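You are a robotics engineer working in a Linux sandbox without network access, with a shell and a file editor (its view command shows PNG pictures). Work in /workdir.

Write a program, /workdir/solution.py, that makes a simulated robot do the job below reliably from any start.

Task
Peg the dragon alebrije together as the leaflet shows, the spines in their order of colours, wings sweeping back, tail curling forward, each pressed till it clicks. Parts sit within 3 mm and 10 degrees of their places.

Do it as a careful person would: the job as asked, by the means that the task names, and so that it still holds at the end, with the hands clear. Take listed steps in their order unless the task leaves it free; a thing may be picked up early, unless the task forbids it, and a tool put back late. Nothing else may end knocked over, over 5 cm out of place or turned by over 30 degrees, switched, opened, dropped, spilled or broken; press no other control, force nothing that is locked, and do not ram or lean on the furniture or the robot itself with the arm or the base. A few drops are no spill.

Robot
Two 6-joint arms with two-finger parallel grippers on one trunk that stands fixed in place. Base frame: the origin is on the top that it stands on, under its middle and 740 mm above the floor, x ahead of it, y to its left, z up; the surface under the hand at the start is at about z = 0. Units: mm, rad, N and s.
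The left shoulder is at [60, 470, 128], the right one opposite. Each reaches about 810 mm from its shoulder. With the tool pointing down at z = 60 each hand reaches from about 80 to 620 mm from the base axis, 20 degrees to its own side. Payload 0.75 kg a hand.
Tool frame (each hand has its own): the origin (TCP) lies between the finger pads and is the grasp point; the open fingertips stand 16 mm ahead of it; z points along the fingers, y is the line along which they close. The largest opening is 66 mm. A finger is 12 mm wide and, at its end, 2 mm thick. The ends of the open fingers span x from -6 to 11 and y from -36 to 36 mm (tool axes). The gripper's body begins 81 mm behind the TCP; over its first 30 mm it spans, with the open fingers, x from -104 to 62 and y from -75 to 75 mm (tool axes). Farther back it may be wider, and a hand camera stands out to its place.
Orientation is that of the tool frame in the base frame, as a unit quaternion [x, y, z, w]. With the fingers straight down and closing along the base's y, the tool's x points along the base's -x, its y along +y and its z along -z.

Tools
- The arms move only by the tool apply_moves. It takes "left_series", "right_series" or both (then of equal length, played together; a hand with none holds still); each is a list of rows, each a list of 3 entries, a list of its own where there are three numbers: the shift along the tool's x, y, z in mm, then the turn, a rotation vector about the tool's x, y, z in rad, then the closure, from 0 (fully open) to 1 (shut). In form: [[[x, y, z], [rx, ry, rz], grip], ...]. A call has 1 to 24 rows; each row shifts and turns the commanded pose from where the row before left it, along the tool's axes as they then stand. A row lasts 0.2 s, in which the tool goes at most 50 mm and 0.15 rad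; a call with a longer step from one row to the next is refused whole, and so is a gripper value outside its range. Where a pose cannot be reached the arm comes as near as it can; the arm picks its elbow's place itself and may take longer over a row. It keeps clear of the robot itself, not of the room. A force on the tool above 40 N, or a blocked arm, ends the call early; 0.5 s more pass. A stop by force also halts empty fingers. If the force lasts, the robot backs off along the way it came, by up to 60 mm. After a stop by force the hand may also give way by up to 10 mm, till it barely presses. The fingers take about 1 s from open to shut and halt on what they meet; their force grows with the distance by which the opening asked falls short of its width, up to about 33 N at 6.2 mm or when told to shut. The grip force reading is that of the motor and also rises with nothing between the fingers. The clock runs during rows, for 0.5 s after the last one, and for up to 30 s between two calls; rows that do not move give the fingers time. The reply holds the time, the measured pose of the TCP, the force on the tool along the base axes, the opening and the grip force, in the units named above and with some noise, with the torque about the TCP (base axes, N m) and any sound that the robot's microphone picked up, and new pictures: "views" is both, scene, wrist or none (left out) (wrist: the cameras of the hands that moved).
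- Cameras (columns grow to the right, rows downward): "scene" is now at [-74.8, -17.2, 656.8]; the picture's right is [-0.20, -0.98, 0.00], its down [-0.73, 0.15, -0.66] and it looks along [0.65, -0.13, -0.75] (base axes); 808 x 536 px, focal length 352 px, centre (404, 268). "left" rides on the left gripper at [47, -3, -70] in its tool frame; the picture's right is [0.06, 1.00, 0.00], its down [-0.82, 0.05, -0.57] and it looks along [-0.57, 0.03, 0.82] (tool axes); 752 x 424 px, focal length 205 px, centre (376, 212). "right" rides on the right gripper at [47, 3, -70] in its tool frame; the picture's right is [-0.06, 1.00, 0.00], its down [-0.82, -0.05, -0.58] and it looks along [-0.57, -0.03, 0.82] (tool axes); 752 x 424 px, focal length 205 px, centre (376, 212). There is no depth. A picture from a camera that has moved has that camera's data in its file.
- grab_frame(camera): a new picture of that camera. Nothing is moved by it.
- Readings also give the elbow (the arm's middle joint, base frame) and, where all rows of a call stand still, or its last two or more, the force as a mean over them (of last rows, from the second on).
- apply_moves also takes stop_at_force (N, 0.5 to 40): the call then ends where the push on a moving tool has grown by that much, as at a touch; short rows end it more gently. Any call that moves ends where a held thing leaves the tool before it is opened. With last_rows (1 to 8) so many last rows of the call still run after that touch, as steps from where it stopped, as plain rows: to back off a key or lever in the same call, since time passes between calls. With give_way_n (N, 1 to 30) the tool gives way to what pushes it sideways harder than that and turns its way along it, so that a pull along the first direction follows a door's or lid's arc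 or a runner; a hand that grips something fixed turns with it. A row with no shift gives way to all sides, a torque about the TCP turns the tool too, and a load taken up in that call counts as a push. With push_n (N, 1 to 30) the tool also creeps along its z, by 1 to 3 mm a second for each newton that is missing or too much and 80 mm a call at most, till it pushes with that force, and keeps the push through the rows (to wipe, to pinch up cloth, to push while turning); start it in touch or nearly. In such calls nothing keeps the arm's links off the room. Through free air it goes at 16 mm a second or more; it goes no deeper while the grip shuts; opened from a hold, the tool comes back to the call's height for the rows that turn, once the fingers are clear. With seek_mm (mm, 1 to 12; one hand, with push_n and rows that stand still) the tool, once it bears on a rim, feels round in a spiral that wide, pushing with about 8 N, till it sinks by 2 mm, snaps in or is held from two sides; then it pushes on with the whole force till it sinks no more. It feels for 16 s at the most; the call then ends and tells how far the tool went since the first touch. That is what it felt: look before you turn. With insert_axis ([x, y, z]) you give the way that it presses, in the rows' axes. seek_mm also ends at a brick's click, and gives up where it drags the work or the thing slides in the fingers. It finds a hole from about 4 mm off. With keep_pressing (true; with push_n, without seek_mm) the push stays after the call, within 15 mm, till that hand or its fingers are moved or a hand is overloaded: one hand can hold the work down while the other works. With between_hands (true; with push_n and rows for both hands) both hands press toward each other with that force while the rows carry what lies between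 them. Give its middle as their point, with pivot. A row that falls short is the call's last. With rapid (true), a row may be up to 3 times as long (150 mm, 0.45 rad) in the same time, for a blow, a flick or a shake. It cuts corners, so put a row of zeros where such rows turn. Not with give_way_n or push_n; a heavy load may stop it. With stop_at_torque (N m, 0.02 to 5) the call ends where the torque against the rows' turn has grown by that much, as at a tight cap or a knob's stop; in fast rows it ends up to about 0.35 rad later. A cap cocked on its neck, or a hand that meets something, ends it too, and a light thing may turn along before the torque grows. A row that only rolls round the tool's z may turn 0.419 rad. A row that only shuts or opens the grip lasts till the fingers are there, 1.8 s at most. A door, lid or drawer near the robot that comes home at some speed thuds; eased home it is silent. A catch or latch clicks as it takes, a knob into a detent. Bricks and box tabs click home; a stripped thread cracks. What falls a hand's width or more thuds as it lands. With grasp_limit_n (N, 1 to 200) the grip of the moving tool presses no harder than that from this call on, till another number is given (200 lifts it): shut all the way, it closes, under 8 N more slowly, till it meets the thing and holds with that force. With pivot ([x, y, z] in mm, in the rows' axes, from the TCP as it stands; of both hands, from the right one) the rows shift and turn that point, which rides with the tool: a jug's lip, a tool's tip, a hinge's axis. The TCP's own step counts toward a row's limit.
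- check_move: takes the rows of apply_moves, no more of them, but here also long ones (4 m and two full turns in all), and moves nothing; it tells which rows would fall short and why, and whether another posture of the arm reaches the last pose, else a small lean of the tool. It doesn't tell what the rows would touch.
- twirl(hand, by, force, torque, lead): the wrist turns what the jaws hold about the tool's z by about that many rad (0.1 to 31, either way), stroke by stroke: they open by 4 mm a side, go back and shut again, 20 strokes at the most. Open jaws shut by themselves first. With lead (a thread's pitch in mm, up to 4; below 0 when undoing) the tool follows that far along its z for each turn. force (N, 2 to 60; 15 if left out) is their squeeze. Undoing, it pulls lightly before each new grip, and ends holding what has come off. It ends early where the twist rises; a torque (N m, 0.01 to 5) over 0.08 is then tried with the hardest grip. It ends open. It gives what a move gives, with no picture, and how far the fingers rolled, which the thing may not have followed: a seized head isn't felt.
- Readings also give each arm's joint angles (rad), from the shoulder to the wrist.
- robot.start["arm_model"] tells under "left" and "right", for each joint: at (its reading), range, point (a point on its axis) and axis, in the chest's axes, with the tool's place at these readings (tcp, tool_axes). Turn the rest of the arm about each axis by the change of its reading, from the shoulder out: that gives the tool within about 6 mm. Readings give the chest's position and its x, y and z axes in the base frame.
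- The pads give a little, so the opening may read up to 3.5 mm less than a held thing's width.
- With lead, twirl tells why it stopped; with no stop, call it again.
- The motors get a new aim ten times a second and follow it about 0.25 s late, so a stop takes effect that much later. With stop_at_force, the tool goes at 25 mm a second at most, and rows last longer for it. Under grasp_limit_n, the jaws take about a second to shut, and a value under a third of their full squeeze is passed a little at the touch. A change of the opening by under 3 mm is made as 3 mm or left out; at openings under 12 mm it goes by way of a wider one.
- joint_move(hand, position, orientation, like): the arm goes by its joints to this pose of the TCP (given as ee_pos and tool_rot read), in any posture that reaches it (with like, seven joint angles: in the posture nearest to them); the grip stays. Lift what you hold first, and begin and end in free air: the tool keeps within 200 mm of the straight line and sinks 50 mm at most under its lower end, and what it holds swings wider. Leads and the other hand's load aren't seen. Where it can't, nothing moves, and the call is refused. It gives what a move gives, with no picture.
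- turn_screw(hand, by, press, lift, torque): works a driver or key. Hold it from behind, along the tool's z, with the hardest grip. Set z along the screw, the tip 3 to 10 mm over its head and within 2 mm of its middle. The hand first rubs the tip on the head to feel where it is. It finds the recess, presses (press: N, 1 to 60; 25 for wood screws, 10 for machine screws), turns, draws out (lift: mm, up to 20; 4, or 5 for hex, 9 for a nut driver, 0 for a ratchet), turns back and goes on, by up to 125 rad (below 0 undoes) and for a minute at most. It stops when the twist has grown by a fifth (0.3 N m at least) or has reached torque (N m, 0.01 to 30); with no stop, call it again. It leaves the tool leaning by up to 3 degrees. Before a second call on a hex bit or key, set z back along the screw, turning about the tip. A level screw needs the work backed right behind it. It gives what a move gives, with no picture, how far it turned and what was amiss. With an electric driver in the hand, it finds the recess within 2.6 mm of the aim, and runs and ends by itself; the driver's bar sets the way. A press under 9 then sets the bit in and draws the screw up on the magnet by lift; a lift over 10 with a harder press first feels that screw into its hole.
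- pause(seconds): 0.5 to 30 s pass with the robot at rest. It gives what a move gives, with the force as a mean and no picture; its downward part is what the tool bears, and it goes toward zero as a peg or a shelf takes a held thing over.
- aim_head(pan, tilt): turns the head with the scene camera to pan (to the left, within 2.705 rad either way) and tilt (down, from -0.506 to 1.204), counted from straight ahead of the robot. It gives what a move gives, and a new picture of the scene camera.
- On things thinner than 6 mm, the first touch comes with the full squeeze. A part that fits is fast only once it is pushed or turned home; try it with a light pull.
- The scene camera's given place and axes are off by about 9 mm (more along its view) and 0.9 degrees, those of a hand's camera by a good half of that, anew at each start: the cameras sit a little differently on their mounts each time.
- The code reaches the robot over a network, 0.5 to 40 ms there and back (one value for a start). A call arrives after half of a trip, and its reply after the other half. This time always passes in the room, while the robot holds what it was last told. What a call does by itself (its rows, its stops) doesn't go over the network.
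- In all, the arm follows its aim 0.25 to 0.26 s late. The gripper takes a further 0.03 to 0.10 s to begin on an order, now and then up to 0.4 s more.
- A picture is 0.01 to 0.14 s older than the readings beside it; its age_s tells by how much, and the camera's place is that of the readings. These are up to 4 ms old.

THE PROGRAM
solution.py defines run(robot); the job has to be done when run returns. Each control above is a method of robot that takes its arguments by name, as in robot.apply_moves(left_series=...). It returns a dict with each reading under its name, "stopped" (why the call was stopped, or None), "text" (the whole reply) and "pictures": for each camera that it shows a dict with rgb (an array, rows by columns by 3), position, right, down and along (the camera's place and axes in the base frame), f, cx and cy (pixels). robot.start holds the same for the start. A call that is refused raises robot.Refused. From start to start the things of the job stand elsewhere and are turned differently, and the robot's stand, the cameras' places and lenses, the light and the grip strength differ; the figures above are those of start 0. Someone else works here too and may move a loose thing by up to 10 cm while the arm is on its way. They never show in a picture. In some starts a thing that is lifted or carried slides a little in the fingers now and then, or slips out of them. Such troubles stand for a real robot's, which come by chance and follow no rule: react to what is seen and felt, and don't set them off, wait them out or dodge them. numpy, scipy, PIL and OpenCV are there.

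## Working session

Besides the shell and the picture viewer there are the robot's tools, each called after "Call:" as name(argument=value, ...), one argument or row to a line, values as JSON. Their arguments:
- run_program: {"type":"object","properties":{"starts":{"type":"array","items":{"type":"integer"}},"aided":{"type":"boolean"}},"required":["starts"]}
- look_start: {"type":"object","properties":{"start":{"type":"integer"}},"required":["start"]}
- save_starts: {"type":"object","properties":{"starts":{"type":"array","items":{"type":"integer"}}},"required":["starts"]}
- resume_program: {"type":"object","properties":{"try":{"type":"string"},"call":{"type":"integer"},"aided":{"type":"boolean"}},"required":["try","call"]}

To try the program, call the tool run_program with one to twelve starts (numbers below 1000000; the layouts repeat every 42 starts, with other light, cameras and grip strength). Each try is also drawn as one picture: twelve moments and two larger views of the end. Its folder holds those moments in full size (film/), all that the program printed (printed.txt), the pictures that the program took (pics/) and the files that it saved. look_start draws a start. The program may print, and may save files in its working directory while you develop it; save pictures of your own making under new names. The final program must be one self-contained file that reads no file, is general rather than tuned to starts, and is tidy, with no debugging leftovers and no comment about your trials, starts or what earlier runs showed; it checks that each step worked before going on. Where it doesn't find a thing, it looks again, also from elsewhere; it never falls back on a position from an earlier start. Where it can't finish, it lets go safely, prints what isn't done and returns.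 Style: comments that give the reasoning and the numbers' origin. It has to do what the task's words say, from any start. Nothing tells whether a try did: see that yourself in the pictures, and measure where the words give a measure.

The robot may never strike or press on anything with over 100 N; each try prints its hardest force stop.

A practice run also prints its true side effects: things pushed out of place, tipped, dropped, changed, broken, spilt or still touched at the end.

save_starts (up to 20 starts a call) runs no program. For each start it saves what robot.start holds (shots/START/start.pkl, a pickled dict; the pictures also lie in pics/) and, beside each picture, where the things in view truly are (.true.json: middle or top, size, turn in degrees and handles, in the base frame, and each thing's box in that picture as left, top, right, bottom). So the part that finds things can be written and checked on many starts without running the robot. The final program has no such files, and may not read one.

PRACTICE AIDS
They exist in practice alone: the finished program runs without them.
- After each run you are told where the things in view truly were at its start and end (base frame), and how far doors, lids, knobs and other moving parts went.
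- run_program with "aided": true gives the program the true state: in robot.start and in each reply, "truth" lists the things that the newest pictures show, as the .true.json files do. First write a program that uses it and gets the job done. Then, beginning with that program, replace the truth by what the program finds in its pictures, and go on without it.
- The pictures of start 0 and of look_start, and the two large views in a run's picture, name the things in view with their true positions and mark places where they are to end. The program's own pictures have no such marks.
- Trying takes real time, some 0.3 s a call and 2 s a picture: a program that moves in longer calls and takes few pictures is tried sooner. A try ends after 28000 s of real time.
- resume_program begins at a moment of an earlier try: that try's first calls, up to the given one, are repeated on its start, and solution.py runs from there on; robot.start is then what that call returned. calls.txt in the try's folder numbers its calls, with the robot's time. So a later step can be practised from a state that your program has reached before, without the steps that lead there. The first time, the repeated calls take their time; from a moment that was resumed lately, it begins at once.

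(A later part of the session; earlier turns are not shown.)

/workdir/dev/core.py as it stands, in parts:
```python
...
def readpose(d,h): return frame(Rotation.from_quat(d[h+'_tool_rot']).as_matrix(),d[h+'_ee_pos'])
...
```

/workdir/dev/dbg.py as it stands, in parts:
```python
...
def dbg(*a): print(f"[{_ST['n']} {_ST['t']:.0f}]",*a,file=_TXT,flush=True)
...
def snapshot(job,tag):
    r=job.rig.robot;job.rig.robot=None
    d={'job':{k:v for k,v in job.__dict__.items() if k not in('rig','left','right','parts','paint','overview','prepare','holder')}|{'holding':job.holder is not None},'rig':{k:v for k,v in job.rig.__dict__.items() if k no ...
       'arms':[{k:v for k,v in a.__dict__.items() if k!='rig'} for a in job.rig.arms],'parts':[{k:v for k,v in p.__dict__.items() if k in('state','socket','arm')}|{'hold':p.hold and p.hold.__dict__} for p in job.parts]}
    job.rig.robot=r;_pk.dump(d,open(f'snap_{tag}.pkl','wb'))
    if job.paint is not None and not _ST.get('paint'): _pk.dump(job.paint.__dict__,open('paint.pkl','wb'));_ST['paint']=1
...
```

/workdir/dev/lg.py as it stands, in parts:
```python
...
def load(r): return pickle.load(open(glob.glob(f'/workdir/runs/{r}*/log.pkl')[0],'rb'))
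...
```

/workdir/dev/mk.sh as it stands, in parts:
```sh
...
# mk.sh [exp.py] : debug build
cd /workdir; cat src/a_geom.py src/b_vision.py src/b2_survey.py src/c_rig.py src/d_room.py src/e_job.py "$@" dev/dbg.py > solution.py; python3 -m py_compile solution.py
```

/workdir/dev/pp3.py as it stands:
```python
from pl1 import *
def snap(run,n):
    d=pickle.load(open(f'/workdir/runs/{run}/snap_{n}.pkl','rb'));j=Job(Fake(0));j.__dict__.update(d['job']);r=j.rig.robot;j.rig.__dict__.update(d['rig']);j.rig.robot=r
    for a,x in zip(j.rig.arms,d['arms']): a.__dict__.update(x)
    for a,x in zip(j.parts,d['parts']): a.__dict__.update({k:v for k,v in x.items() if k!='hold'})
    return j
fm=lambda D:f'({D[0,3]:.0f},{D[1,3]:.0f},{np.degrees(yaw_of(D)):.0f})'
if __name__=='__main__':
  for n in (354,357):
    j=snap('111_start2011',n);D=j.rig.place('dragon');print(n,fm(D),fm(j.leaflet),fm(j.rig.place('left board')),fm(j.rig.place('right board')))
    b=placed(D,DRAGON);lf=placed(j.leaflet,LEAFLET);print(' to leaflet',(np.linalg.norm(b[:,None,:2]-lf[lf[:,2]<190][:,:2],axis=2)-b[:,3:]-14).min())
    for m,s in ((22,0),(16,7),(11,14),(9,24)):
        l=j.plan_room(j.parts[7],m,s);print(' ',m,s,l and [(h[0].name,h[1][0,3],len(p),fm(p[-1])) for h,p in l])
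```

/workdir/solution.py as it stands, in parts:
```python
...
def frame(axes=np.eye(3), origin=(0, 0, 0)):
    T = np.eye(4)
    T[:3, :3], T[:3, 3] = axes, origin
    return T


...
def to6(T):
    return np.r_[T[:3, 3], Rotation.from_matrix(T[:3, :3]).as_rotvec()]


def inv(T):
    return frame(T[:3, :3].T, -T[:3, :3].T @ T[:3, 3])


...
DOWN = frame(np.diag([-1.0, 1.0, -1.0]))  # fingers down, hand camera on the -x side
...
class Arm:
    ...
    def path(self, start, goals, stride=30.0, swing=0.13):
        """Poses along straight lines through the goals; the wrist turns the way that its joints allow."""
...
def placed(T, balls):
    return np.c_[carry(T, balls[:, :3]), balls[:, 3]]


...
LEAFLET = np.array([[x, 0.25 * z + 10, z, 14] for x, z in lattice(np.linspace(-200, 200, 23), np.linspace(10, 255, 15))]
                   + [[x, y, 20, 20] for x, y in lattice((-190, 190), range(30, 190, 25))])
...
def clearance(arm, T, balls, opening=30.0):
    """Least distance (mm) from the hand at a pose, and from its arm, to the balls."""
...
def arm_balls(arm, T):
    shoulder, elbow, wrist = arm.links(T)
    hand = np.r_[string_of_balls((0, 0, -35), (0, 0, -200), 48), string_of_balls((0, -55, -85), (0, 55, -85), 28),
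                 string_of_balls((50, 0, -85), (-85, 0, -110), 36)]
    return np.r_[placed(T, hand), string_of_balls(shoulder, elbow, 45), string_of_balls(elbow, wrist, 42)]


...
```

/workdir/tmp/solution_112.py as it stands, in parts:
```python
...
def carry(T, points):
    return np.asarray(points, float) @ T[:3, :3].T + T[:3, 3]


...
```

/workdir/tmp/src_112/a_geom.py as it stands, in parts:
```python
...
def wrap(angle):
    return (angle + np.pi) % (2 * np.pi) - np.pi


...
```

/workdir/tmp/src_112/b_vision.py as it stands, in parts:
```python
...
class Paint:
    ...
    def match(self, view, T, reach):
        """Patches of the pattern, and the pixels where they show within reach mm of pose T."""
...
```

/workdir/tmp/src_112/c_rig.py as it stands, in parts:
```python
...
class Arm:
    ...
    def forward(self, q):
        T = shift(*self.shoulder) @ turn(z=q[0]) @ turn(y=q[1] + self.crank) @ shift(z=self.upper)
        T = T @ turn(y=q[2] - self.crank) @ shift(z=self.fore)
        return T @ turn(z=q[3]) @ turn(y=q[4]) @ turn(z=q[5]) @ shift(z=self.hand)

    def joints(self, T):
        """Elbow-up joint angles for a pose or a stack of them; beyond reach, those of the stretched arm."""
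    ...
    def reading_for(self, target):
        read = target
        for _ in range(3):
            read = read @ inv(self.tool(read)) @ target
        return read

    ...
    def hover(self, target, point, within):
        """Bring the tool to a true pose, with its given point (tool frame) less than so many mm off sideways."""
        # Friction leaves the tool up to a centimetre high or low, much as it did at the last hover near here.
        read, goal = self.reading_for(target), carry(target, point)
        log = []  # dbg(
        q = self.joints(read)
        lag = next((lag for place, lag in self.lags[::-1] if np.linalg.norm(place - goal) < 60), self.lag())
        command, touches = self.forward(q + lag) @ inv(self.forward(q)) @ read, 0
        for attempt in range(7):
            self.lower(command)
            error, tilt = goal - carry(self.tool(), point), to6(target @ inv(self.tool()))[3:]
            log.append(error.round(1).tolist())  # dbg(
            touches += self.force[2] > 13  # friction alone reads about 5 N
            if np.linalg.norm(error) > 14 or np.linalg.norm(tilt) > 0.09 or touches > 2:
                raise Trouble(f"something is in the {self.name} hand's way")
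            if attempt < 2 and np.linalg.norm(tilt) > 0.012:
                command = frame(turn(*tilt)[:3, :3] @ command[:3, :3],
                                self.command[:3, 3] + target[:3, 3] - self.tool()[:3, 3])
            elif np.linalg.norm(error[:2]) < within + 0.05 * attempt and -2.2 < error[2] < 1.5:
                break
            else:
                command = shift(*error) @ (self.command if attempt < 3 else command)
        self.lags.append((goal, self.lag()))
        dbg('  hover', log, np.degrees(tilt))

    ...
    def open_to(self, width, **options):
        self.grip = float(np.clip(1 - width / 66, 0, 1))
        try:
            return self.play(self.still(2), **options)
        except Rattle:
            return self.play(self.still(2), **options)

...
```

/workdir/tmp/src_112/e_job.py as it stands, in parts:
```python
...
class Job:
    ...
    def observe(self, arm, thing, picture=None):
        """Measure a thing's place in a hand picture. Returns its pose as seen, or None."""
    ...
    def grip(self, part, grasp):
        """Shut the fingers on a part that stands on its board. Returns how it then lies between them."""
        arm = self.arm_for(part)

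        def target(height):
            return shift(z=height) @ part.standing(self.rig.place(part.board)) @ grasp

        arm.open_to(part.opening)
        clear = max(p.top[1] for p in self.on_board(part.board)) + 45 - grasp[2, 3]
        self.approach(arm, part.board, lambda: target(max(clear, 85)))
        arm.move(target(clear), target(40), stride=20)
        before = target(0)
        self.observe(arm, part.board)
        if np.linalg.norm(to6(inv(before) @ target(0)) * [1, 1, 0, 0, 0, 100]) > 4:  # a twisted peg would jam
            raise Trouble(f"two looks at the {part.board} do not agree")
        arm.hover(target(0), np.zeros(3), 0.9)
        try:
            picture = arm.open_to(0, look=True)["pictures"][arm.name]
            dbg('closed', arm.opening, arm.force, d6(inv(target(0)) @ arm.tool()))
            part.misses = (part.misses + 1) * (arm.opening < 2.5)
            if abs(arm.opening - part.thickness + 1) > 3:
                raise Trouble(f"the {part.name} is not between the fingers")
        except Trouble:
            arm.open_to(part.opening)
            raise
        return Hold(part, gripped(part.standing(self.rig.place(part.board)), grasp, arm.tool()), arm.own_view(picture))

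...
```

```bash
cd /workdir && cp tmp/solution_112.py solution.py; grep -a -n -v PIC runs/114_start1117/dbg.txt | grep -a -B14 -A1 "TROUBLE" | cut -c1-210 | head -30; cat > dev/q1.py <<'EOF'
from pp3 import *
import glob
L=pickle.load(open('/workdir/runs/114_start1117/log.pkl','rb'))
j=snap('114_start1117',max(int(f.split('_')[-1][:-4]) for f in glob.glob('/workdir/runs/114_start1117/snap_*') if __import__('os').path.getsize(f)>1000 and int(f.split('_')[-1][:-4])<390));arm=j.right
print(fm(j.leaflet))
for d in L:
    if d['n']>=386 and 'right_force' in d:
        T=d['tool']['right'];print(d['n'],d['call'][:5],T[:3,3].round(1),'rot',np.degrees(to6(T@inv(frame(DOWN[:3,:3],T[:3,3])))[3:]).round(1),np.round(d['right_force']),np.round(d['right_joint angles'],2),'leaf',round(clearance(arm,T,placed(j.leaflet,LEAFLET))),'helper',round(clearance(arm,T,arm_balls(j.left,d['tool']['left']))))
EOF
cd dev; python3 q1.py | cut -c1-200
```

```text
325:[375 558] room horn 21
326:[376 559]   travel right [ 212.33 -331.44  166.51] room 71 0
328:[377 563] right right board innov [ 0.1  -0.61  0.22 -0.08 -0.07  0.1 ] True -> [ 279.9  -286.18 -116.64]
330:[379 566] right right board innov [-0.17  0.31 -0.13  0.05 -0.01 -0.1 ] True -> [ 280.03 -286.13 -116.66]
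331:[381 568]   hover [[-0.2, 0.5, 0.2]] [-0.35 -0.17  0.07]
333:[382 569] closed 10.9 [ 0.34 -0.8   4.87] [ 0.05 -0.44  1.09 -0.13  0.28  0.06]
335:[385 572]   held 0.98 [0. 0.] [-0. -0.  0.] 10.9
336:[385 572]   board 43 -2
337:[385 572] right right board innov [-0.74  0.22  0.1  -0.03 -0.07 -0.27] True -> [ 280.56 -285.55 -116.92]
338:[385 572]   travel right [407.55 -86.23 222.05] room 62 0
340:[386 577]   held 0.89 [0. 0.] [-0. -0.  0.] 10.9
341:[386 577] right dragon innov [-0.87  0.83  0.19  0.04  0.05  0.44] True -> [296.44 -55.49 158.75]
343:[388 580]   held 0.54 [0. 0.] [-0. -0.  0.] 10.9
344:[388 580] right dragon innov [-0.3   0.07 -0.05  0.03  0.12  0.06] True -> [296.43 -55.48 158.78]
345:[390 582] TROUBLE something is in the right hand's way
346:[390 582] ===== horn hand
(529,-38,-96)
386 apply [415.7 -85.  200.5] rot [  -2.5   -0.6 -111.6] [16. 18.  8.] [0.81 0.71 0.   0.58 0.07 1.88 2.74] leaf 84 helper 80
387 apply [414.7 -86.9 160.4] rot [  -2.3   -0.5 -111.1] [16. 16.  3.] [0.81 0.64 0.   0.83 0.07 1.7  2.73] leaf 75 helper 64
388 apply [414.7 -87.  160.5] rot [  -2.4   -0.5 -111.1] [14. 15.  4.] [0.81 0.64 0.   0.83 0.07 1.69 2.73] leaf 75 helper 64
389 joint [416.  -88.7 160.8] rot [  -1.8   -0.3 -111.3] [14. 16.  4.] [0.81 0.63 0.   0.86 0.07 1.68 2.73] leaf 74 helper 65
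390 joint [414.8 -89.2 145.3] rot [  -1.7   -0.2 -111. ] [15. 15.  4.] [0.81 0.62 0.   0.93 0.07 1.61 2.73] leaf 72 helper 62
391 joint [414.8 -89.1 145.4] rot [  -1.6   -0.2 -111.1] [12. 13.  2.] [0.81 0.62 0.   0.93 0.07 1.61 2.73] leaf 72 helper 62
392 joint [414.8 -89.1 145.5] rot [  -1.6   -0.2 -111. ] [12. 13.  2.] [0.81 0.61 0.   0.93 0.07 1.61 2.73] leaf 72 helper 60
393 joint [414.8 -89.2 145.6] rot [  -1.6   -0.2 -111. ] [10. 13.  2.] [0.81 0.61 0.   0.93 0.07 1.61 2.73] leaf 72 helper 59
394 apply [414.7 -89.1 145.8] rot [  -1.6   -0.2 -111. ] [11. 11.  1.] [0.81 0.61 0.   0.93 0.07 1.61 2.73] leaf 72 helper 60
395 apply [414.8 -89.2 146.6] rot [  -1.3   -0.3 -111. ] [9. 9. 1.] [0.81 0.61 0.   0.93 0.07 1.61 2.73] leaf 73 helper 430
396 apply [ 293.4 -470.   295.9] rot [-0.1  0.7  0.1] [7. 1. 3.] [-0.01 -0.38  0.    1.73  0.07  1.8  -0.04] leaf 270 helper 778
397 aim_h [ 293.2 -470.1  295.8] rot [-0.1  0.7  0.1] [ 6. -0.  3.] [-0.02 -0.38  0.    1.73  0.07  1.8  -0.04] leaf 270 helper 778
```

```bash
cd /workdir && cat >> dev/q1.py <<'EOF'
print()
for a,d in zip(L,L[1:]):
    if (340<=a['n']<=356 or 384<=a['n']<=392) and 'right_force' in a:
        r=readpose(a,'right');c=d['cmd0']['right'];print(a['n'],a['call'][:5],r[:3,3].round(),(c-r)[:3,3].round(),'lag',np.round(1000*wrap(arm.joints(c)-arm.joints(r))),np.round(a['right_force']),np.round(a['right_ft_torque'],1),np.round(a['right_joint angles'],2)[[1,3,5,6]])
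print([l for d in L if d['n']==386 for l in d['text'].split('\n') if not l.startswith(('left','right'))])
EOF
cd dev; python3 q1.py | tail -28 | cut -c1-260; grep -a -n -v PIC ../runs/114_start1117/dbg.txt | grep -a -A22 "room horn" | grep -a -E "hover|travel|PECK" | cut -c1-150 | tail -12
```

```text
340 apply [ 397. -110.  251.] [0. 2. 4.] lag [ 1. -6. -4.  1. -8.  1.] [-6. -7. -4.] [-0.1 -0.  -0. ] [0.49 0.8  1.8  2.74]
341 apply [ 398. -108.  213.] [-1. -2.  1.] lag [ -1. -18.  24.  -4. -14.   1.] [0. 1. 4.] [-0.2  0.2  0. ] [0.51 0.89 1.74 2.72]
342 apply [ 397. -109.  164.] [-0. -1. 17.] lag [ -1. -34.   0.  -2.  -3.   1.] [12. 13.  4.] [-0.1  0.2  0. ] [0.51 1.05 1.61 2.71]
343 joint [ 398. -111.  162.] [ 0. -1. 18.] lag [ -2. -36.  -0.   0.  -6.   3.] [12. 12.  2.] [-0.1  0.2 -0. ] [0.48 1.11 1.54 2.72]
344 joint [ 396. -111.  148.] [-0.  1. 16.] lag [  0. -33.   1.   3.  -6.  -0.] [11. 11.  2.] [-0.1  0.2  0. ] [0.48 1.16 1.49 2.72]
345 apply [ 397. -111.  148.] [-1.  1. 16.] lag [  1. -32.  -2.   3.  -3.   1.] [11. 10.  3.] [-0.2  0.1  0. ] [0.48 1.17 1.48 2.72]
346 joint [ 397. -111.  147.] [-1.  1. 17.] lag [  1. -34.  -0.   3.  -3.  -3.] [ 8.  7. -0.] [ 0.  -0.1 -0. ] [0.47 1.17 1.48 2.6 ]
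347 apply [ 397. -111.  147.] [-1.  1. 17.] lag [  1. -31.  -5.   3.   2.   0.] [12. 11.  2.] [-0.1  0.1 -0. ] [0.47 1.17 1.48 2.6 ]
348 joint [ 397. -112.  161.] [ 2. -0. 18.] lag [ -5. -27. -14.   3.   2.   5.] [-1. -1. -4.] [ 0.2 -0.2  0. ] [0.47 1.12 1.53 2.71]
349 joint [ 398. -111.  151.] [-1.  1. 12.] lag [  2. -24.   1.   1.  -3.   5.] [8. 7. 3.] [-0.2  0.2 -0. ] [0.47 1.16 1.49 2.71]
350 joint [ 396. -112.  160.] [ 2.  0. 14.] lag [ -2. -19. -16.  -1.   6.   2.] [-4. -4. -4.] [ 0.2 -0.2  0. ] [0.47 1.13 1.53 2.72]
351 joint [ 396. -111.  149.] [-0.  1.  9.] lag [  2. -18.  -0.   0.  -5.   5.] [5. 5. 3.] [-0.1  0.2  0. ] [0.47 1.17 1.49 2.72]
352 joint [ 396. -111.  160.] [ 2.  0. 11.] lag [ -3. -12. -16.   0.   4.   2.] [-6. -6. -4.] [ 0.2 -0.2 -0. ] [0.47 1.13 1.53 2.72]
353 joint [ 397. -110.  150.] [-0.  1.  5.] lag [  2. -12.   3.  -1.  -7.   5.] [3. 2. 4.] [-0.1  0.2  0. ] [0.47 1.16 1.48 2.72]
354 joint [ 396. -112.  155.] [ 3.  0. 13.] lag [ -4. -16. -18.  -1.   5.  -0.] [-6. -5. -5.] [ 0.2 -0.2 -0. ] [0.47 1.14 1.52 2.72]
355 joint [ 397. -111.  145.] [0. 1. 7.] lag [  2. -13.  -3.  -1.  -2.   1.] [5. 5. 3.] [-0.1  0.2  0. ] [0.47 1.18 1.47 2.72]
356 joint [ 397. -111.  159.] [ 2.  0. 11.] lag [ -3. -12. -16.   0.   6.   2.] [-6. -6. -4.] [ 0.2 -0.2 -0. ] [0.47 1.13 1.52 2.72]
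384 joint [ 215. -331.   59.] [4. 3. 7.] lag [ -1. -14. -15.   1.   7.  -1.] [ 0.  0. -6.] [ 0.2 -0.2 -0.1] [-0.33  2.52  0.94  1.12]
385 apply [ 216. -330.  122.] [3. 2. 6.] lag [  1. -12. -12.  -0.  -1.   4.] [ 2.  1. -5.] [ 0.2 -0.1 -0. ] [-0.45  2.37  1.2   1.14]
386 apply [410. -82. 203.] [-2. -4. 19.] lag [ -4. -60.  42.   2. -24.  -1.] [16. 18.  8.] [-0.2  0.2  0. ] [0.71 0.58 1.88 2.74]
387 apply [408. -83. 163.] [-1. -3. 19.] lag [ -3. -44.  12.   1.  -8.  -1.] [16. 16.  3.] [-0.3  0.1  0. ] [0.64 0.83 1.7  2.73]
388 apply [408. -83. 163.] [-1. -3. 19.] lag [ -3. -44.  12.   1.  -8.  -0.] [14. 15.  4.] [-0.3  0.1 -0. ] [0.64 0.83 1.69 2.73]
389 joint [410. -85. 163.] [ 0. -2. 20.] lag [ -4. -45.  11.   1. -13.  -3.] [14. 16.  4.] [-0.2  0.2  0. ] [0.63 0.86 1.68 2.73]
390 joint [408. -85. 148.] [-0.  0. 19.] lag [  1. -39.   3.  -1.  -8.   3.] [15. 15.  4.] [-0.1  0.2 -0. ] [0.62 0.93 1.61 2.73]
391 joint [408. -85. 148.] [-0.  0. 19.] lag [  1. -38.   1.  -1.  -6.   2.] [12. 13.  2.] [-0.1  0.3  0. ] [0.62 0.93 1.61 2.73]
392 joint [408. -85. 148.] [-0.  0. 19.] lag [  1. -38.   1.  -0.  -6.   3.] [12. 13.  2.] [-0.1  0.2  0. ] [0.61 0.93 1.61 2.73]
['time: 576.8', 'chest position: [0.1, 0.1, 127.9]', 'chest axes: [[1.0, 0.0, 0.0001], [0.0, 1.0, 0.0], [-0.0001, 0.0, 1.0]]', 'head pan, tilt: [-0.002, 1.0]']
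280:[311 485]   hover [[2.5, 2.6, -2.4], [-0.1, -0.4, 2.7], [0.1, -0.9, 1.2]] [-0.21 -0.13  0.19]
282:[313 488]   travel right [ 234.   -288.92  167.18] room 122 0
287:[320 497]   hover [[-0.7, -1.4, -1.8], [0.6, 0.1, -0.3]] [-0.09  0.12 -0.12]
294:[324 502]   travel right [ 397.64 -109.62  222.27] room 96 0
301:[331 513]   hover [[-2.1, 0.2, 0.1], [-0.0, -0.1, -0.2]] [ 0.04 -0.09  0.07]
302:[334 515] PECK horn (0, 0) 3 [-4.15  3.92  1.6   5.42  2.5   7.41  1.8 ]
305:[344 526]   hover [[0.6, 0.2, -1.5]] [-0.03  0.27  0.19]
326:[376 559]   travel right [ 212.33 -331.44  166.51] room 71 0
331:[381 568]   hover [[-0.2, 0.5, 0.2]] [-0.35 -0.17  0.07]
338:[385 572]   travel right [407.55 -86.23 222.05] room 62 0
347:[394 586]   travel left [281.85 476.42 299.08] room 92 0
348:[395 590]   travel right [ 291.37 -460.34  299.2 ] room 75 0
```

```bash
cd /workdir && cat > dev/q2.py <<'EOF'
import pickle,glob,re,numpy as np,os
from scipy.spatial.transform import Rotation
rows=[]
for f in sorted(glob.glob('/workdir/runs/*/dbg.txt')):
    run=f.split('/')[-2]
    if int(run[:3]) not in (67,111,114,56) or not os.path.exists(f[:-7]+'log.pkl'): continue
    try: L=pickle.load(open(f[:-7]+'log.pkl','rb'))
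    except Exception: continue
    by={d['n']:d for d in L if d['call'] not in('grab_frame','check_move')};travelled={'left':1,'right':1};txt=open(f,errors='ignore').read().split('\n')
    for i,l in enumerate(txt):
        m=re.match(r'\[\d+ \d+\]\s+travel (\w+)',l)
        if m: travelled[m[1]]=1
        m=re.match(r'\[(\d+) \d+\]\s+hover (\[\[.*?\]\])',l)
        if m:
            n=int(m[1]);e=eval(m[2]);k=n-2*len(e)
            if any(by[q]['call']!='joint_move' for q in range(k+1,n+1)) or 'cmd0' not in by[k+1]: continue
            h=by[n]['kw']['hand'];dz=lambda q:by[q+1]['cmd0'][h][:3,3]-np.array(by[q][h+'_ee_pos'])
            if n+1 not in by: continue
            rows.append([travelled[h],e[0][2],(dz(k+2)-dz(k))[2],len(e),np.hypot(*e[0][:2]),np.hypot(*(dz(k+2)-dz(k))[:2])]);travelled[h]=0
    del L,by
rows=np.array(rows);np.set_printoptions(precision=1,suppress=True)
for t in (1,0):
    r=rows[rows[:,0]==t];print('after travel' if t else 'no travel',len(r),'attempts',r[:,3].mean().round(2))
    for name,c in (('used z',1),('present z',2),('used xy',4),('present xy',5)): print('  ',name,np.percentile(r[:,c],[0,1,5,25,50,75,95,99,100]))
EOF
timeout 550 python3 dev/q2.py
```

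```text
after travel 951 attempts 2.29
   used z [-10.2  -4.8  -2.8  -0.9  -0.1   0.8   4.8   8.4  13.5]
   present z [-14.8  -4.7  -2.9  -1.2  -0.4   0.3   4.    6.9  12.1]
   used xy [0.  0.1 0.2 0.5 0.9 1.4 3.  4.  5.5]
   present xy [0.1 0.2 0.4 0.9 1.4 2.  3.2 4.1 5.2]
no travel 170 attempts 2.21
   used z [-10.2  -9.2  -5.6  -1.8  -0.1   1.1   3.3   6.    7. ]
   present z [-15.6 -15.1 -13.1  -6.8  -0.7   3.9  13.1  15.   16.2]
   used xy [0.1 0.1 0.3 0.5 0.8 1.1 1.9 3.2 3.9]
   present xy [0.1 0.2 0.5 1.1 1.7 2.4 3.5 4.4 5.2]
```

```bash
cd /workdir && python3 - <<'EOF'
L=[l.split() for l in open('runs/113_start1120/calls.txt')]
for i,l in enumerate(L):
    if 'aim_head' in l and i>30: print(' '.join(f"{a[0]}:{float(a[1])-float(b[1]):.1f}{a[3][0]}" for b,a in zip(L[i-26:i+14],L[i-25:i+15])),'\n')
EOF
grep -a -n -v PIC runs/114_start1120/dbg.txt | grep -a -A70 "===== tail" | grep -a -E "=====|press|PECK|snap" | cut -c1-150 | head -24; ls runs/113_start1120/pics | grep scene.png
```

```text
462:0.8j 463:0.8j 464:1.5a 465:0.8j 466:0.7j 467:0.8j 468:1.4a 469:6.2a 470:1.5a 471:1.0a 472:2.3a 473:0.7j 474:0.8j 475:1.2a 476:2.9a 477:1.2a 478:1.1a 479:0.8j 480:0.7j 481:1.8a 482:6.2a 483:1.0a 484:3.1a 485:1.7a 486:3.4a 487:1.0a 488:1.4a 489:3.1a 490:1.9a 491:0.8a 492:0.9j 493:0.9j 494:1.1a 495:0.8j 496:0.8j 497:0.7j 498:1.6a 499:5.8a 500:3.2a 501:2.0a 

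505:0.7j 506:0.9j 507:0.8j 508:0.8j 509:0.8j 510:0.8j 511:0.7j 512:0.8j 513:0.9j 514:0.7j 515:0.8j 516:0.8j 517:0.7j 518:1.9a 519:1.7a 520:0.8j 521:1.3a 522:0.8j 523:0.8j 524:1.9a 525:1.2a 526:5.4a 527:2.5a 528:1.5a 529:3.8a 530:1.0a 531:1.4a 532:3.4a 533:1.4a 534:0.8a 535:0.9j 536:0.9j 537:0.8j 538:0.8j 539:0.8j 540:0.8j 541:1.3a 542:0.9j 543:0.7j 544:0.8j 

403:[477 683] ===== tail board
437:[525 753] PECK tail (0, 0) 2 [-5.57  3.93  3.    4.64  4.2   7.84  2.2 ]
438:[526 755]   press 8 4.2 [ 1.   11.55  6.88] 11.2 12.1
439:[527 756]   press 13 4.5 [ 0.13  8.49 13.5 ] 11.2 12.4
440:[528 758] REPLY None ['heard: snap']
441:[528 758]   press 18 5.5 [-0.97  5.91 18.36] 11.2 13.6
442:[533 764] ===== wing board
464:[563 806] PECK wing (0, 0) 2 [-5.21  0.67  3.    1.97  4.8   4.38  3.6   7.09  4.  ]
465:[564 808] REPLY None ['heard: snap']
466:[564 808]   press 8 6.1 [0.76 0.01 9.51] 5.8 13.2
467:[569 813] ===== wing board
489:[599 855] PECK wing (0, 0) 1 [-2.9   1.7   1.5   3.71  1.5   5.21  2.1   6.81  1.8 ]
490:[600 857]   press 8 5.5 [2.79 5.13 7.34] 5.8 12.3
491:[601 859]   press 13 5.5 [ 1.53  1.8  14.85] 5.8 12.3
492:[602 860]   press 18 5.7 [ 0.24 -1.78 18.87] 5.8 12.5
493:[603 862] REPLY None ['heard: snap']
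000_scene.png
004_scene.png
036_scene.png
535_scene.png
579_scene.png
```

```bash
cd /workdir && python3 - <<'EOF'
import glob,cv2,numpy as np,json
fs=sorted(glob.glob('runs/113_start1120/pics/*.png'))
def pick(n,k): 
    i=[j for j,f in enumerate(fs) if f.split('/')[-1].startswith(str(n))][0];return fs[i-k:i]
sel=pick(535,4)+pick(579,4)
ims=[]
for f in sel:
    im=cv2.resize(cv2.imread(f),(600,338));j=json.load(open(f[:-4]+'.json'));print(f.split('/')[-1],{k:np.round(v,2).tolist() for k,v in j.items() if k in('position','along','time')})
    cv2.putText(im,f.split('/')[-1],(5,20),0,.6,(0,255,255),2);ims.append(im)
cv2.imwrite('tmp/m.png',np.vstack([np.hstack(ims[i:i+2]) for i in range(0,8,2)]))
EOF
```

```text
491_right.png {'position': [219.4, -41.3, 255.2], 'along': [0.27, -0.49, -0.83]}
518_left.png {'position': [90.7, 142.4, 212.7], 'along': [0.41, -0.41, -0.82]}
528_left.png {'position': [89.4, 48.7, 224.8], 'along': [0.5, -0.29, -0.82]}
532_right.png {'position': [286.2, -407.6, 241.1], 'along': [0.17, -0.42, -0.89]}
546_right.png {'position': [291.9, -402.6, 209.3], 'along': [0.17, -0.44, -0.88]}
548_right.png {'position': [150.5, 13.5, 242.4], 'along': [-0.46, 0.31, -0.84]}
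550_right.png {'position': [149.8, 11.7, 201.9], 'along': [-0.46, 0.31, -0.83]}
576_right.png {'position': [247.0, -283.8, 219.9], 'along': [0.15, -0.42, -0.9]}
```

View /workdir/tmp/m.png

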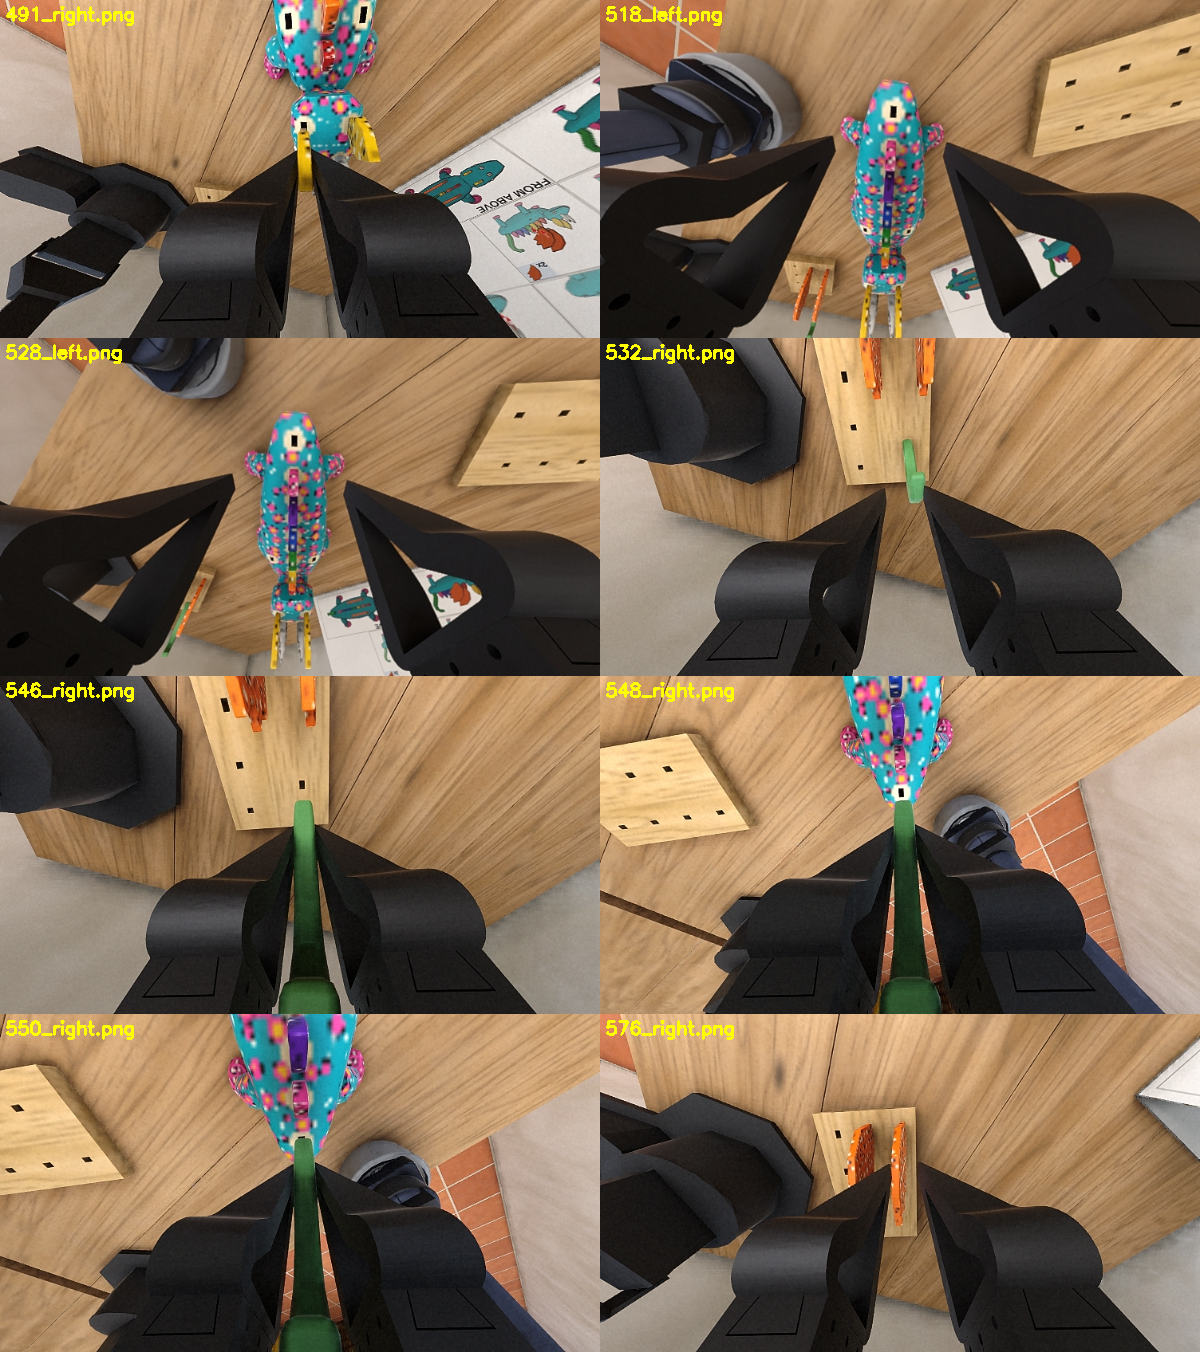

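```bash
cd /workdir && cat > dev/q3.py <<'EOF'
import pickle,glob,re,numpy as np,os
rows=[];np.set_printoptions(precision=1,suppress=True,linewidth=200)
for f in sorted(glob.glob('/workdir/runs/*/dbg.txt')):
    run=f.split('/')[-2]
    if int(run[:3]) not in (67,111,114,56) or not os.path.exists(f[:-7]+'log.pkl'): continue
    try: L=pickle.load(open(f[:-7]+'log.pkl','rb'))
    except Exception: continue
    by={d['n']:d for d in L if d['call'] not in('grab_frame','check_move')};name=None;k=None
    for l in open(f,errors='ignore'):
        m=re.match(r'\[\d+ \d+\] ===== (.*) \w+',l)
        if m: name=m[1].split()[-1]
        m=re.match(r'\[(\d+) \d+\]\s+hover (\[\[.*?\]\])',l)
        if m: n=int(m[1]);k=n-2*len(eval(m[2]))
        if re.match(r'\[\d+ \d+\] closed',l) and 'cmd0' in by[k] and by[n]['call']=='joint_move':
            h=by[n]['kw']['hand'];T=by[n]['tool'][h]
            loc=lambda q:T[:3,:3].T@(by[q]['tool'][h]-T)[:3,3]
            lag=lambda q:T[:3,:3].T@(np.array(by[q][h+'_ee_pos'])-by[q+1]['cmd0'][h][:3,3])
            rows.append((name,run,loc(k-2),loc(k),lag(k-2),lag(k),lag(n)))
    del L,by
for name in('spine','horn','ear','tail','wing'):
    r=[x for x in rows if x[0]==name];print(name,len(r))
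    for t,c in(('over y',2),('at40 y',3),('lag over',4),('lag at40',5)): print('  ',t,np.percentile([abs(x[c][1]) for x in r],[50,75,90,97,100]))
for x in sorted(rows,key=lambda x:-abs(x[3][1]))[:8]: print(*x)
for x in rows:
    if x[1]=='114_start1120' and x[0] in('tail','wing','ear'): print(*x)
EOF
timeout 550 python3 dev/q3.py
```

```text
spine 218
   over y [0.9 1.5 2.  2.7 3.6]
   at40 y [0.8 1.3 1.8 2.5 4. ]
   lag over [0.9 1.4 1.9 2.4 3.5]
   lag at40 [0.8 1.3 1.8 2.3 3.6]
horn 60
   over y [0.8 1.5 2.  2.8 4.2]
   at40 y [0.7 1.1 1.4 2.4 3.3]
   lag over [0.7 1.2 1.8 2.6 5. ]
   lag at40 [0.7 0.9 1.2 2.1 3.5]
ear 58
   over y [0.9 1.5 2.1 2.5 2.9]
   at40 y [1.1 1.6 2.2 2.7 3.2]
   lag over [0.8 1.5 1.9 2.2 3.1]
   lag at40 [1.  1.5 2.3 2.5 3. ]
tail 29
   over y [1.3 1.7 2.5 4.1 4.3]
   at40 y [1.2 1.5 1.6 1.9 3. ]
   lag over [1.1 1.6 1.9 3.6 4.6]
   lag at40 [1.1 1.3 1.5 2.1 3.5]
wing 62
   over y [0.8 1.3 1.8 2.2 3.1]
   at40 y [1.  1.4 2.  2.1 2.2]
   lag over [0.8 1.2 1.8 2.1 2.5]
   lag at40 [0.9 1.4 1.8 2.  2.3]
spine 114_start1120 [  0.2  -1.6 -84.1] [  0.3  -4.  -38. ] [-0.  -1.   1.3] [ 0.3 -3.6  2.4] [-1.  -0.3  0.4]
spine 067_start1041 [  1.   -3.1 -84.8] [  0.3  -3.3 -40. ] [ 0.3 -1.7  0.2] [-0.1 -2.5 -0.1] [-1.  -1.2  0.7]
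horn 056_start1037 [   4.8   -1.7 -127.7] [  0.9   3.3 -43.2] [ 3.7 -1.8 -2.4] [-0.3  3.  -2.8] [-0.1 -0.8 -0.8]
ear 056_start1037 [   2.3    2.1 -108.7] [  2.6   3.2 -38.4] [2.5 1.7 1.1] [2.7 3.  2.3] [ 1.7 -0.5  0.2]
spine 067_start1048 [ -0.3   3.6 -89.6] [ -0.8   3.2 -44.5] [-0.2  2.8 -4.3] [-0.5  2.5 -4.1] [ 0.  -0.4 -0.3]
horn 114_start1117 [   1.2   -4.2 -122.9] [  1.2  -3.1 -39. ] [ 0.2 -5.   2.4] [ 0.5 -3.5  1.2] [-1.  -0.9 -0.5]
spine 067_start1044 [ -0.7   2.5 -73.7] [ -0.5   3.  -42.6] [-1.1  2.5 11.2] [-0.8  3.1 -2.6] [-1.5 -1.8  3. ]
tail 067_start1045 [  12.8   -4.  -110. ] [  3.2  -3.  -37.6] [ 1.9 -4.6  0.1] [-0.4 -3.5  1.8] [-0.8 -0.9  0. ]
ear 114_start1120 [   1.1    2.4 -110.9] [  1.6   2.3 -41.5] [ 0.9  3.1 -1.8] [ 1.9  2.8 -1.3] [ 0.8  0.7 -0.4]
ear 114_start1120 [  -0.5    2.  -110.1] [ -1.3   1.2 -41.6] [ 0.5  1.7 -0.7] [-0.7  0.9 -1.1] [ 1.2  0.4 -0.4]
tail 114_start1120 [  12.2   -2.1 -109.5] [  3.7   0.4 -37.7] [ 1.1 -1.3  0.7] [-0.   0.6  1.8] [-0.4 -0.9 -0.3]
wing 114_start1120 [  8.4   0.2 -89.3] [  2.5  -0.1 -40.1] [-2.1 -0.4 -0.3] [-2.5 -0.3  0.2] [-1.6 -0.4 -0.1]
wing 114_start1120 [ 12.7  -0.5 -91.8] [  5.   -1.6 -40.7] [ 2.3 -0.6 -3.4] [ 0.7 -1.7 -1. ] [-0.5 -0.6 -0.4]
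```

```bash
cd /workdir && python3 - <<'EOF'
import glob,numpy as np,json
for f in sorted(glob.glob('runs/113_start1120/pics/*_right.json')):
    n=int(f.split('/')[-1][:3])
    if 528<n<548 or 572<n<592 or 608<n<620:
        j=json.load(open(f));print(n,np.round(j['position'],1),np.round(j['along'],3),np.round(j['right'],3))
EOF
grep -a -v PIC runs/114_start1120/dbg.txt | grep -a -A26 "===== tail" | grep -a -E "right" | cut -c1-150 | head
```

```text
532 [ 286.2 -407.6  241.1] [ 0.171 -0.418 -0.892] [0.927 0.374 0.002]
537 [ 289.1 -404.7  243.4] [ 0.18  -0.417 -0.891] [0.928 0.373 0.012]
539 [ 292.1 -404.4  170.7] [ 0.173 -0.425 -0.889] [0.932 0.361 0.009]
542 [ 290.9 -405.   128.2] [ 0.16  -0.43  -0.889] [ 0.934  0.356 -0.004]
546 [ 291.9 -402.6  209.3] [ 0.174 -0.444 -0.879] [0.932 0.362 0.002]
576 [ 247.  -283.8  219.9] [ 0.148 -0.415 -0.898] [ 0.923  0.384 -0.025]
581 [ 244.9 -281.3  224.2] [ 0.158 -0.41  -0.898] [ 0.924  0.382 -0.012]
583 [ 246.3 -282.7  171.1] [ 0.159 -0.418 -0.895] [ 0.925  0.379 -0.013]
590 [ 246.8 -283.1  130.1] [ 0.14  -0.418 -0.898] [ 0.931  0.365 -0.025]
619 [ 208.9 -300.8  217. ] [ 0.147 -0.411 -0.9  ] [ 0.923  0.385 -0.025]
[481 687]   travel right [ 289.26 -465.99  297.44] room 77 0
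[496 716]   travel right [ 303.08 -438.68  164.82] room 110 0
[497 719] right right board innov [0.58 0.47 0.02 0.01 0.07 0.01] True -> [ 251.48 -398.18  -64.1 ]
[499 722] right right board innov [ 0.21  0.31 -0.39  0.25 -0.02  0.09] True -> [ 251.44 -398.27  -64.08]
[506 729] right right board innov [-0.17  1.03  0.19  0.06  0.05  0.42] True -> [ 252.22 -397.79  -63.66]
[506 729]   travel right [113.74  36.8  192.06] room 47 0
[508 738] right dragon innov [-0.34  1.72 -0.33  0.05  0.17  0.22] True -> [232.9  -51.03 143.66]
[510 741] right dragon innov [-0.1   0.68  0.04  0.03  0.12  0.08] True -> [232.7  -51.22 143.69]
```

```bash
cd /workdir && grep -n aim_head runs/113_start1120/calls.txt | tail -2; sed -n 481,488p runs/113_start1120/calls.txt; cat > solution.py <<'EOF'
import cv2,numpy as np
def run(robot):
    s=robot.start
    print(s['stopped'],*[(k,s[k]) for k in s if k.startswith('right_')][:7])
    p=robot.grab_frame(camera='right')['pictures']['right'];cv2.imwrite('r.png',np.asarray(p['rgb'])[...,::-1])
EOF
cat > tmp/probe.py < solution.py
```

```text
487:487 707.8 s aim_head
530:530 770.6 s aim_head
481 691.4 s apply_moves
482 697.6 s apply_moves
483 698.6 s apply_moves
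484 701.7 s apply_moves
485 703.4 s apply_moves
486 706.8 s apply_moves
487 707.8 s aim_head
488 709.2 s apply_moves
```

Call:
resume_program(
  try="113_start1120",
  call=485,
  aided=true,
)

```text
start 1120: the program ran to its end; ended at 703 s after 1 calls; force stops 1, the hardest at 59 N; side effects: none; picture: runs/115_start1120/film.png
truly, at the start (base frame, mm): dragon body middle [280.0, -55.0, 62.0], turned 136.0 degrees; red spine middle [371.0, 329.0, 28.0], turned -123.0 degrees; orange spine middle [307.0, 340.0, 31.0], turned -123.0 degrees; yellow spine middle [317.0, 245.0, 34.0], turned -123.0 degrees; green spine middle [253.0, 256.0, 35.0], turned -123.0 degrees; blue spine middle [334.0, 382.0, 34.0], turned -123.0 degrees; purple spine middle [344.0, 287.0, 31.0], turned -123.0 degrees; pink spine middle [280.0, 298.0, 28.0], turned -123.0 degrees; white horn middle [213.0, -439.0, 34.0], turned -65.0 degrees; yellow ear middle [170.0, -349.0, 39.0], turned -65.0 degrees; orange wing middle [220.0, -361.0, 56.0], turned -65.0 degrees; white horn middle [234.0, -484.0, 34.0], turned -65.0 degrees; yellow ear middle [192.0, -394.0, 39.0], turned -65.0 degrees; orange wing middle [257.0, -344.0, 56.0], turned -65.0 degrees; green tail middle [289.0, -450.0, 63.0], turned -65.0 degrees; wing drying board middle [234.0, -402.0, 9.0], turned -65.0 degrees
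truly, at the end (base frame, mm): dragon body middle [235.0, -48.0, 62.0], turned 144.0 degrees; red spine middle [265.0, -70.0, 96.0], turned 144.0 degrees; orange spine middle [245.0, -55.0, 101.0], turned 144.0 degrees; yellow spine middle [226.0, -41.0, 104.0], turned 144.0 degrees; green spine middle [206.0, -26.0, 105.0], turned 144.0 degrees; blue spine middle [186.0, -12.0, 103.0], turned 144.0 degrees; purple spine middle [167.0, 3.0, 99.0], turned 144.0 degrees; pink spine middle [147.0, 17.0, 94.0], turned 144.0 degrees; white horn middle [325.0, -130.0, 137.0], turned 146.0 degrees; yellow ear middle [292.0, -114.0, 145.0], turned 144.0 degrees; orange wing middle [238.0, -355.0, 59.0], turned -64.0 degrees; white horn middle [341.0, -109.0, 137.0], turned 145.0 degrees; yellow ear middle [316.0, -82.0, 145.0], turned 144.0 degrees; orange wing middle [274.0, -338.0, 57.0], turned -64.0 degrees; green tail middle [313.0, -441.0, 64.0], turned -65.0 degrees; wing drying board middle [250.0, -397.0, 12.0], turned -64.0 degrees
stopped in row 5 (right hand): the force on the tool passed its limit at 59 N (the readings are from after the stop); the commanded pose is now the measured one ('right_ee_pos', [312.2, -435.7, 137.7]) ('right_tool_rot', [0.537, 0.84, 0.063, -0.039]) ('right_force', [-2.2, -1.2, 2.9]) ('right_ft_torque', [0.14, -0.21, 0.02]) ('right_grip_width', 23.7) ('right_finger_force', 0.1) ('right_joint angles', [0.017, -0.3, 0.0, 2.201, 0.159, 1.241, 1.103])
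```

View /workdir/runs/115_start1120/r.png

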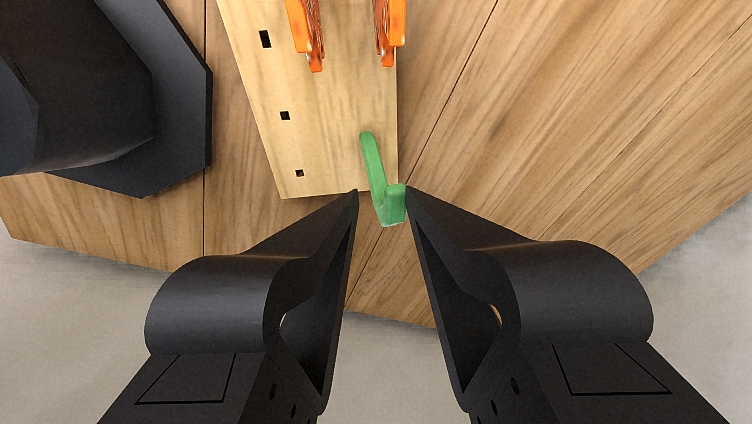

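```bash
cd /workdir && cp tmp/solution_112.py solution.py; cat > dev/q4.py <<'EOF'
import pickle,numpy as np
np.set_printoptions(precision=1,suppress=True,linewidth=200)
L=pickle.load(open('/workdir/runs/114_start1120/log.pkl','rb'))
for d in L:
    if 497<=d['n']<=502: print(d['n'],d['call'],d['right_ee_pos'],d['tool']['right'][:3,3],d['right_tool_rot'])
EOF
python3 dev/q4.py
```

```text
497 apply_moves [301.4, -438.2, 164.2] [ 303.6 -440.1  165.9] [0.532, 0.843, 0.042, -0.06]
498 apply_moves [304.0, -439.1, 92.3] [ 306.1 -440.2   93.8] [0.54, 0.839, 0.042, -0.055]
499 apply_moves [303.9, -439.1, 92.1] [ 306.  -440.2   93.6] [0.54, 0.839, 0.043, -0.055]
500 joint_move [302.9, -441.6, 70.2] [ 304.9 -442.4   71.7] [0.543, 0.837, 0.04, -0.056]
501 joint_move [303.4, -439.8, 54.3] [ 305.3 -440.3   55.7] [0.544, 0.836, 0.041, -0.057]
502 apply_moves [303.8, -439.8, 53.6] [ 305.7 -440.2   55. ] [0.544, 0.836, 0.042, -0.055]
```

```bash
cd /workdir && python3 - <<'EOF'
def rep(a,b):
    global s
    assert s.count(a)==1,a
    s=s.replace(a,b,1)
s=open('src/c_rig.py').read()
rep('''        # Friction leaves the tool up to a centimetre high or low, much as it did at the last hover near here.
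        read, goal = self.reading_for(target), carry(target, point)
        log = []  # dbg(
        q = self.joints(read)
        lag = next((lag for place, lag in self.lags[::-1] if np.linalg.norm(place - goal) < 60), self.lag())
        command, touches = self.forward(q + lag) @ inv(self.forward(q)) @ read, 0
''','''        # Friction leaves the tool up to 2 cm high or low, mostly as it did at the last hover near here.
        # Where it hangs clearly lower now, that is the safer guess.
        read, goal = self.reading_for(target), carry(target, point)
        log = []  # dbg(
        q = self.joints(read)
        last = next((lag for place, lag in self.lags[::-1] if np.linalg.norm(place - goal) < 60), self.lag())
        as_then, as_now = (self.forward(q + lag) @ inv(self.forward(q)) @ read for lag in (last, self.lag()))
        command, touches = as_now if as_now[2, 3] > as_then[2, 3] + 7 else as_then, 0
''')
rep('''            if np.linalg.norm(error) > 14 or np.linalg.norm(tilt) > 0.09 or touches > 2:
''','''            allowed = 14 if attempt or touches else 24  # at first, the guess may be what is wrong
            if np.linalg.norm(error) > allowed or np.linalg.norm(tilt) > 0.09 or touches > 2:
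''')
open('src/c_rig.py','w').write(s)
s=open('src/e_job.py').read()
rep('''        arm.open_to(part.opening)
        clear = max(''','''        arm.open_to(part.opening + 12)  # rows stray by up to 6 mm, and the fingers must not land on a tall part
        clear = max(''')
rep('''        self.observe(arm, part.board)
        if np.linalg.norm(to6(inv(before)''','''        self.observe(arm, part.board, arm.open_to(part.opening, look=True)["pictures"][arm.name])
        if np.linalg.norm(to6(inv(before)''')
open('src/e_job.py','w').write(s)
s=open('dev/dbg.py').read()
rep("'hold':p.hold and p.hold.__dict__}","'hold':p.hold and {**p.hold.__dict__,'dots':None}}")
open('dev/dbg.py','w').write(s)
EOF
grep -n "self.observe(" src/e_job.py | cut -c1-140; bash dev/mk.sh
```

```text
196:                seen = self.observe(arm, "dragon", picture)
205:                seen = self.observe(arm, board, picture)
364:        if self.observe(arm, "dragon", picture) is None:
402:                if self.observe(arm, thing, picture) is not None:
412:            if self.observe(arm, thing, picture) is None and not located:
451:        self.observe(arm, part.board, arm.open_to(part.opening, look=True)["pictures"][arm.name])
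509:            self.observe(arm, part.board, picture)
538:            self.observe(arm, "dragon", picture)
```

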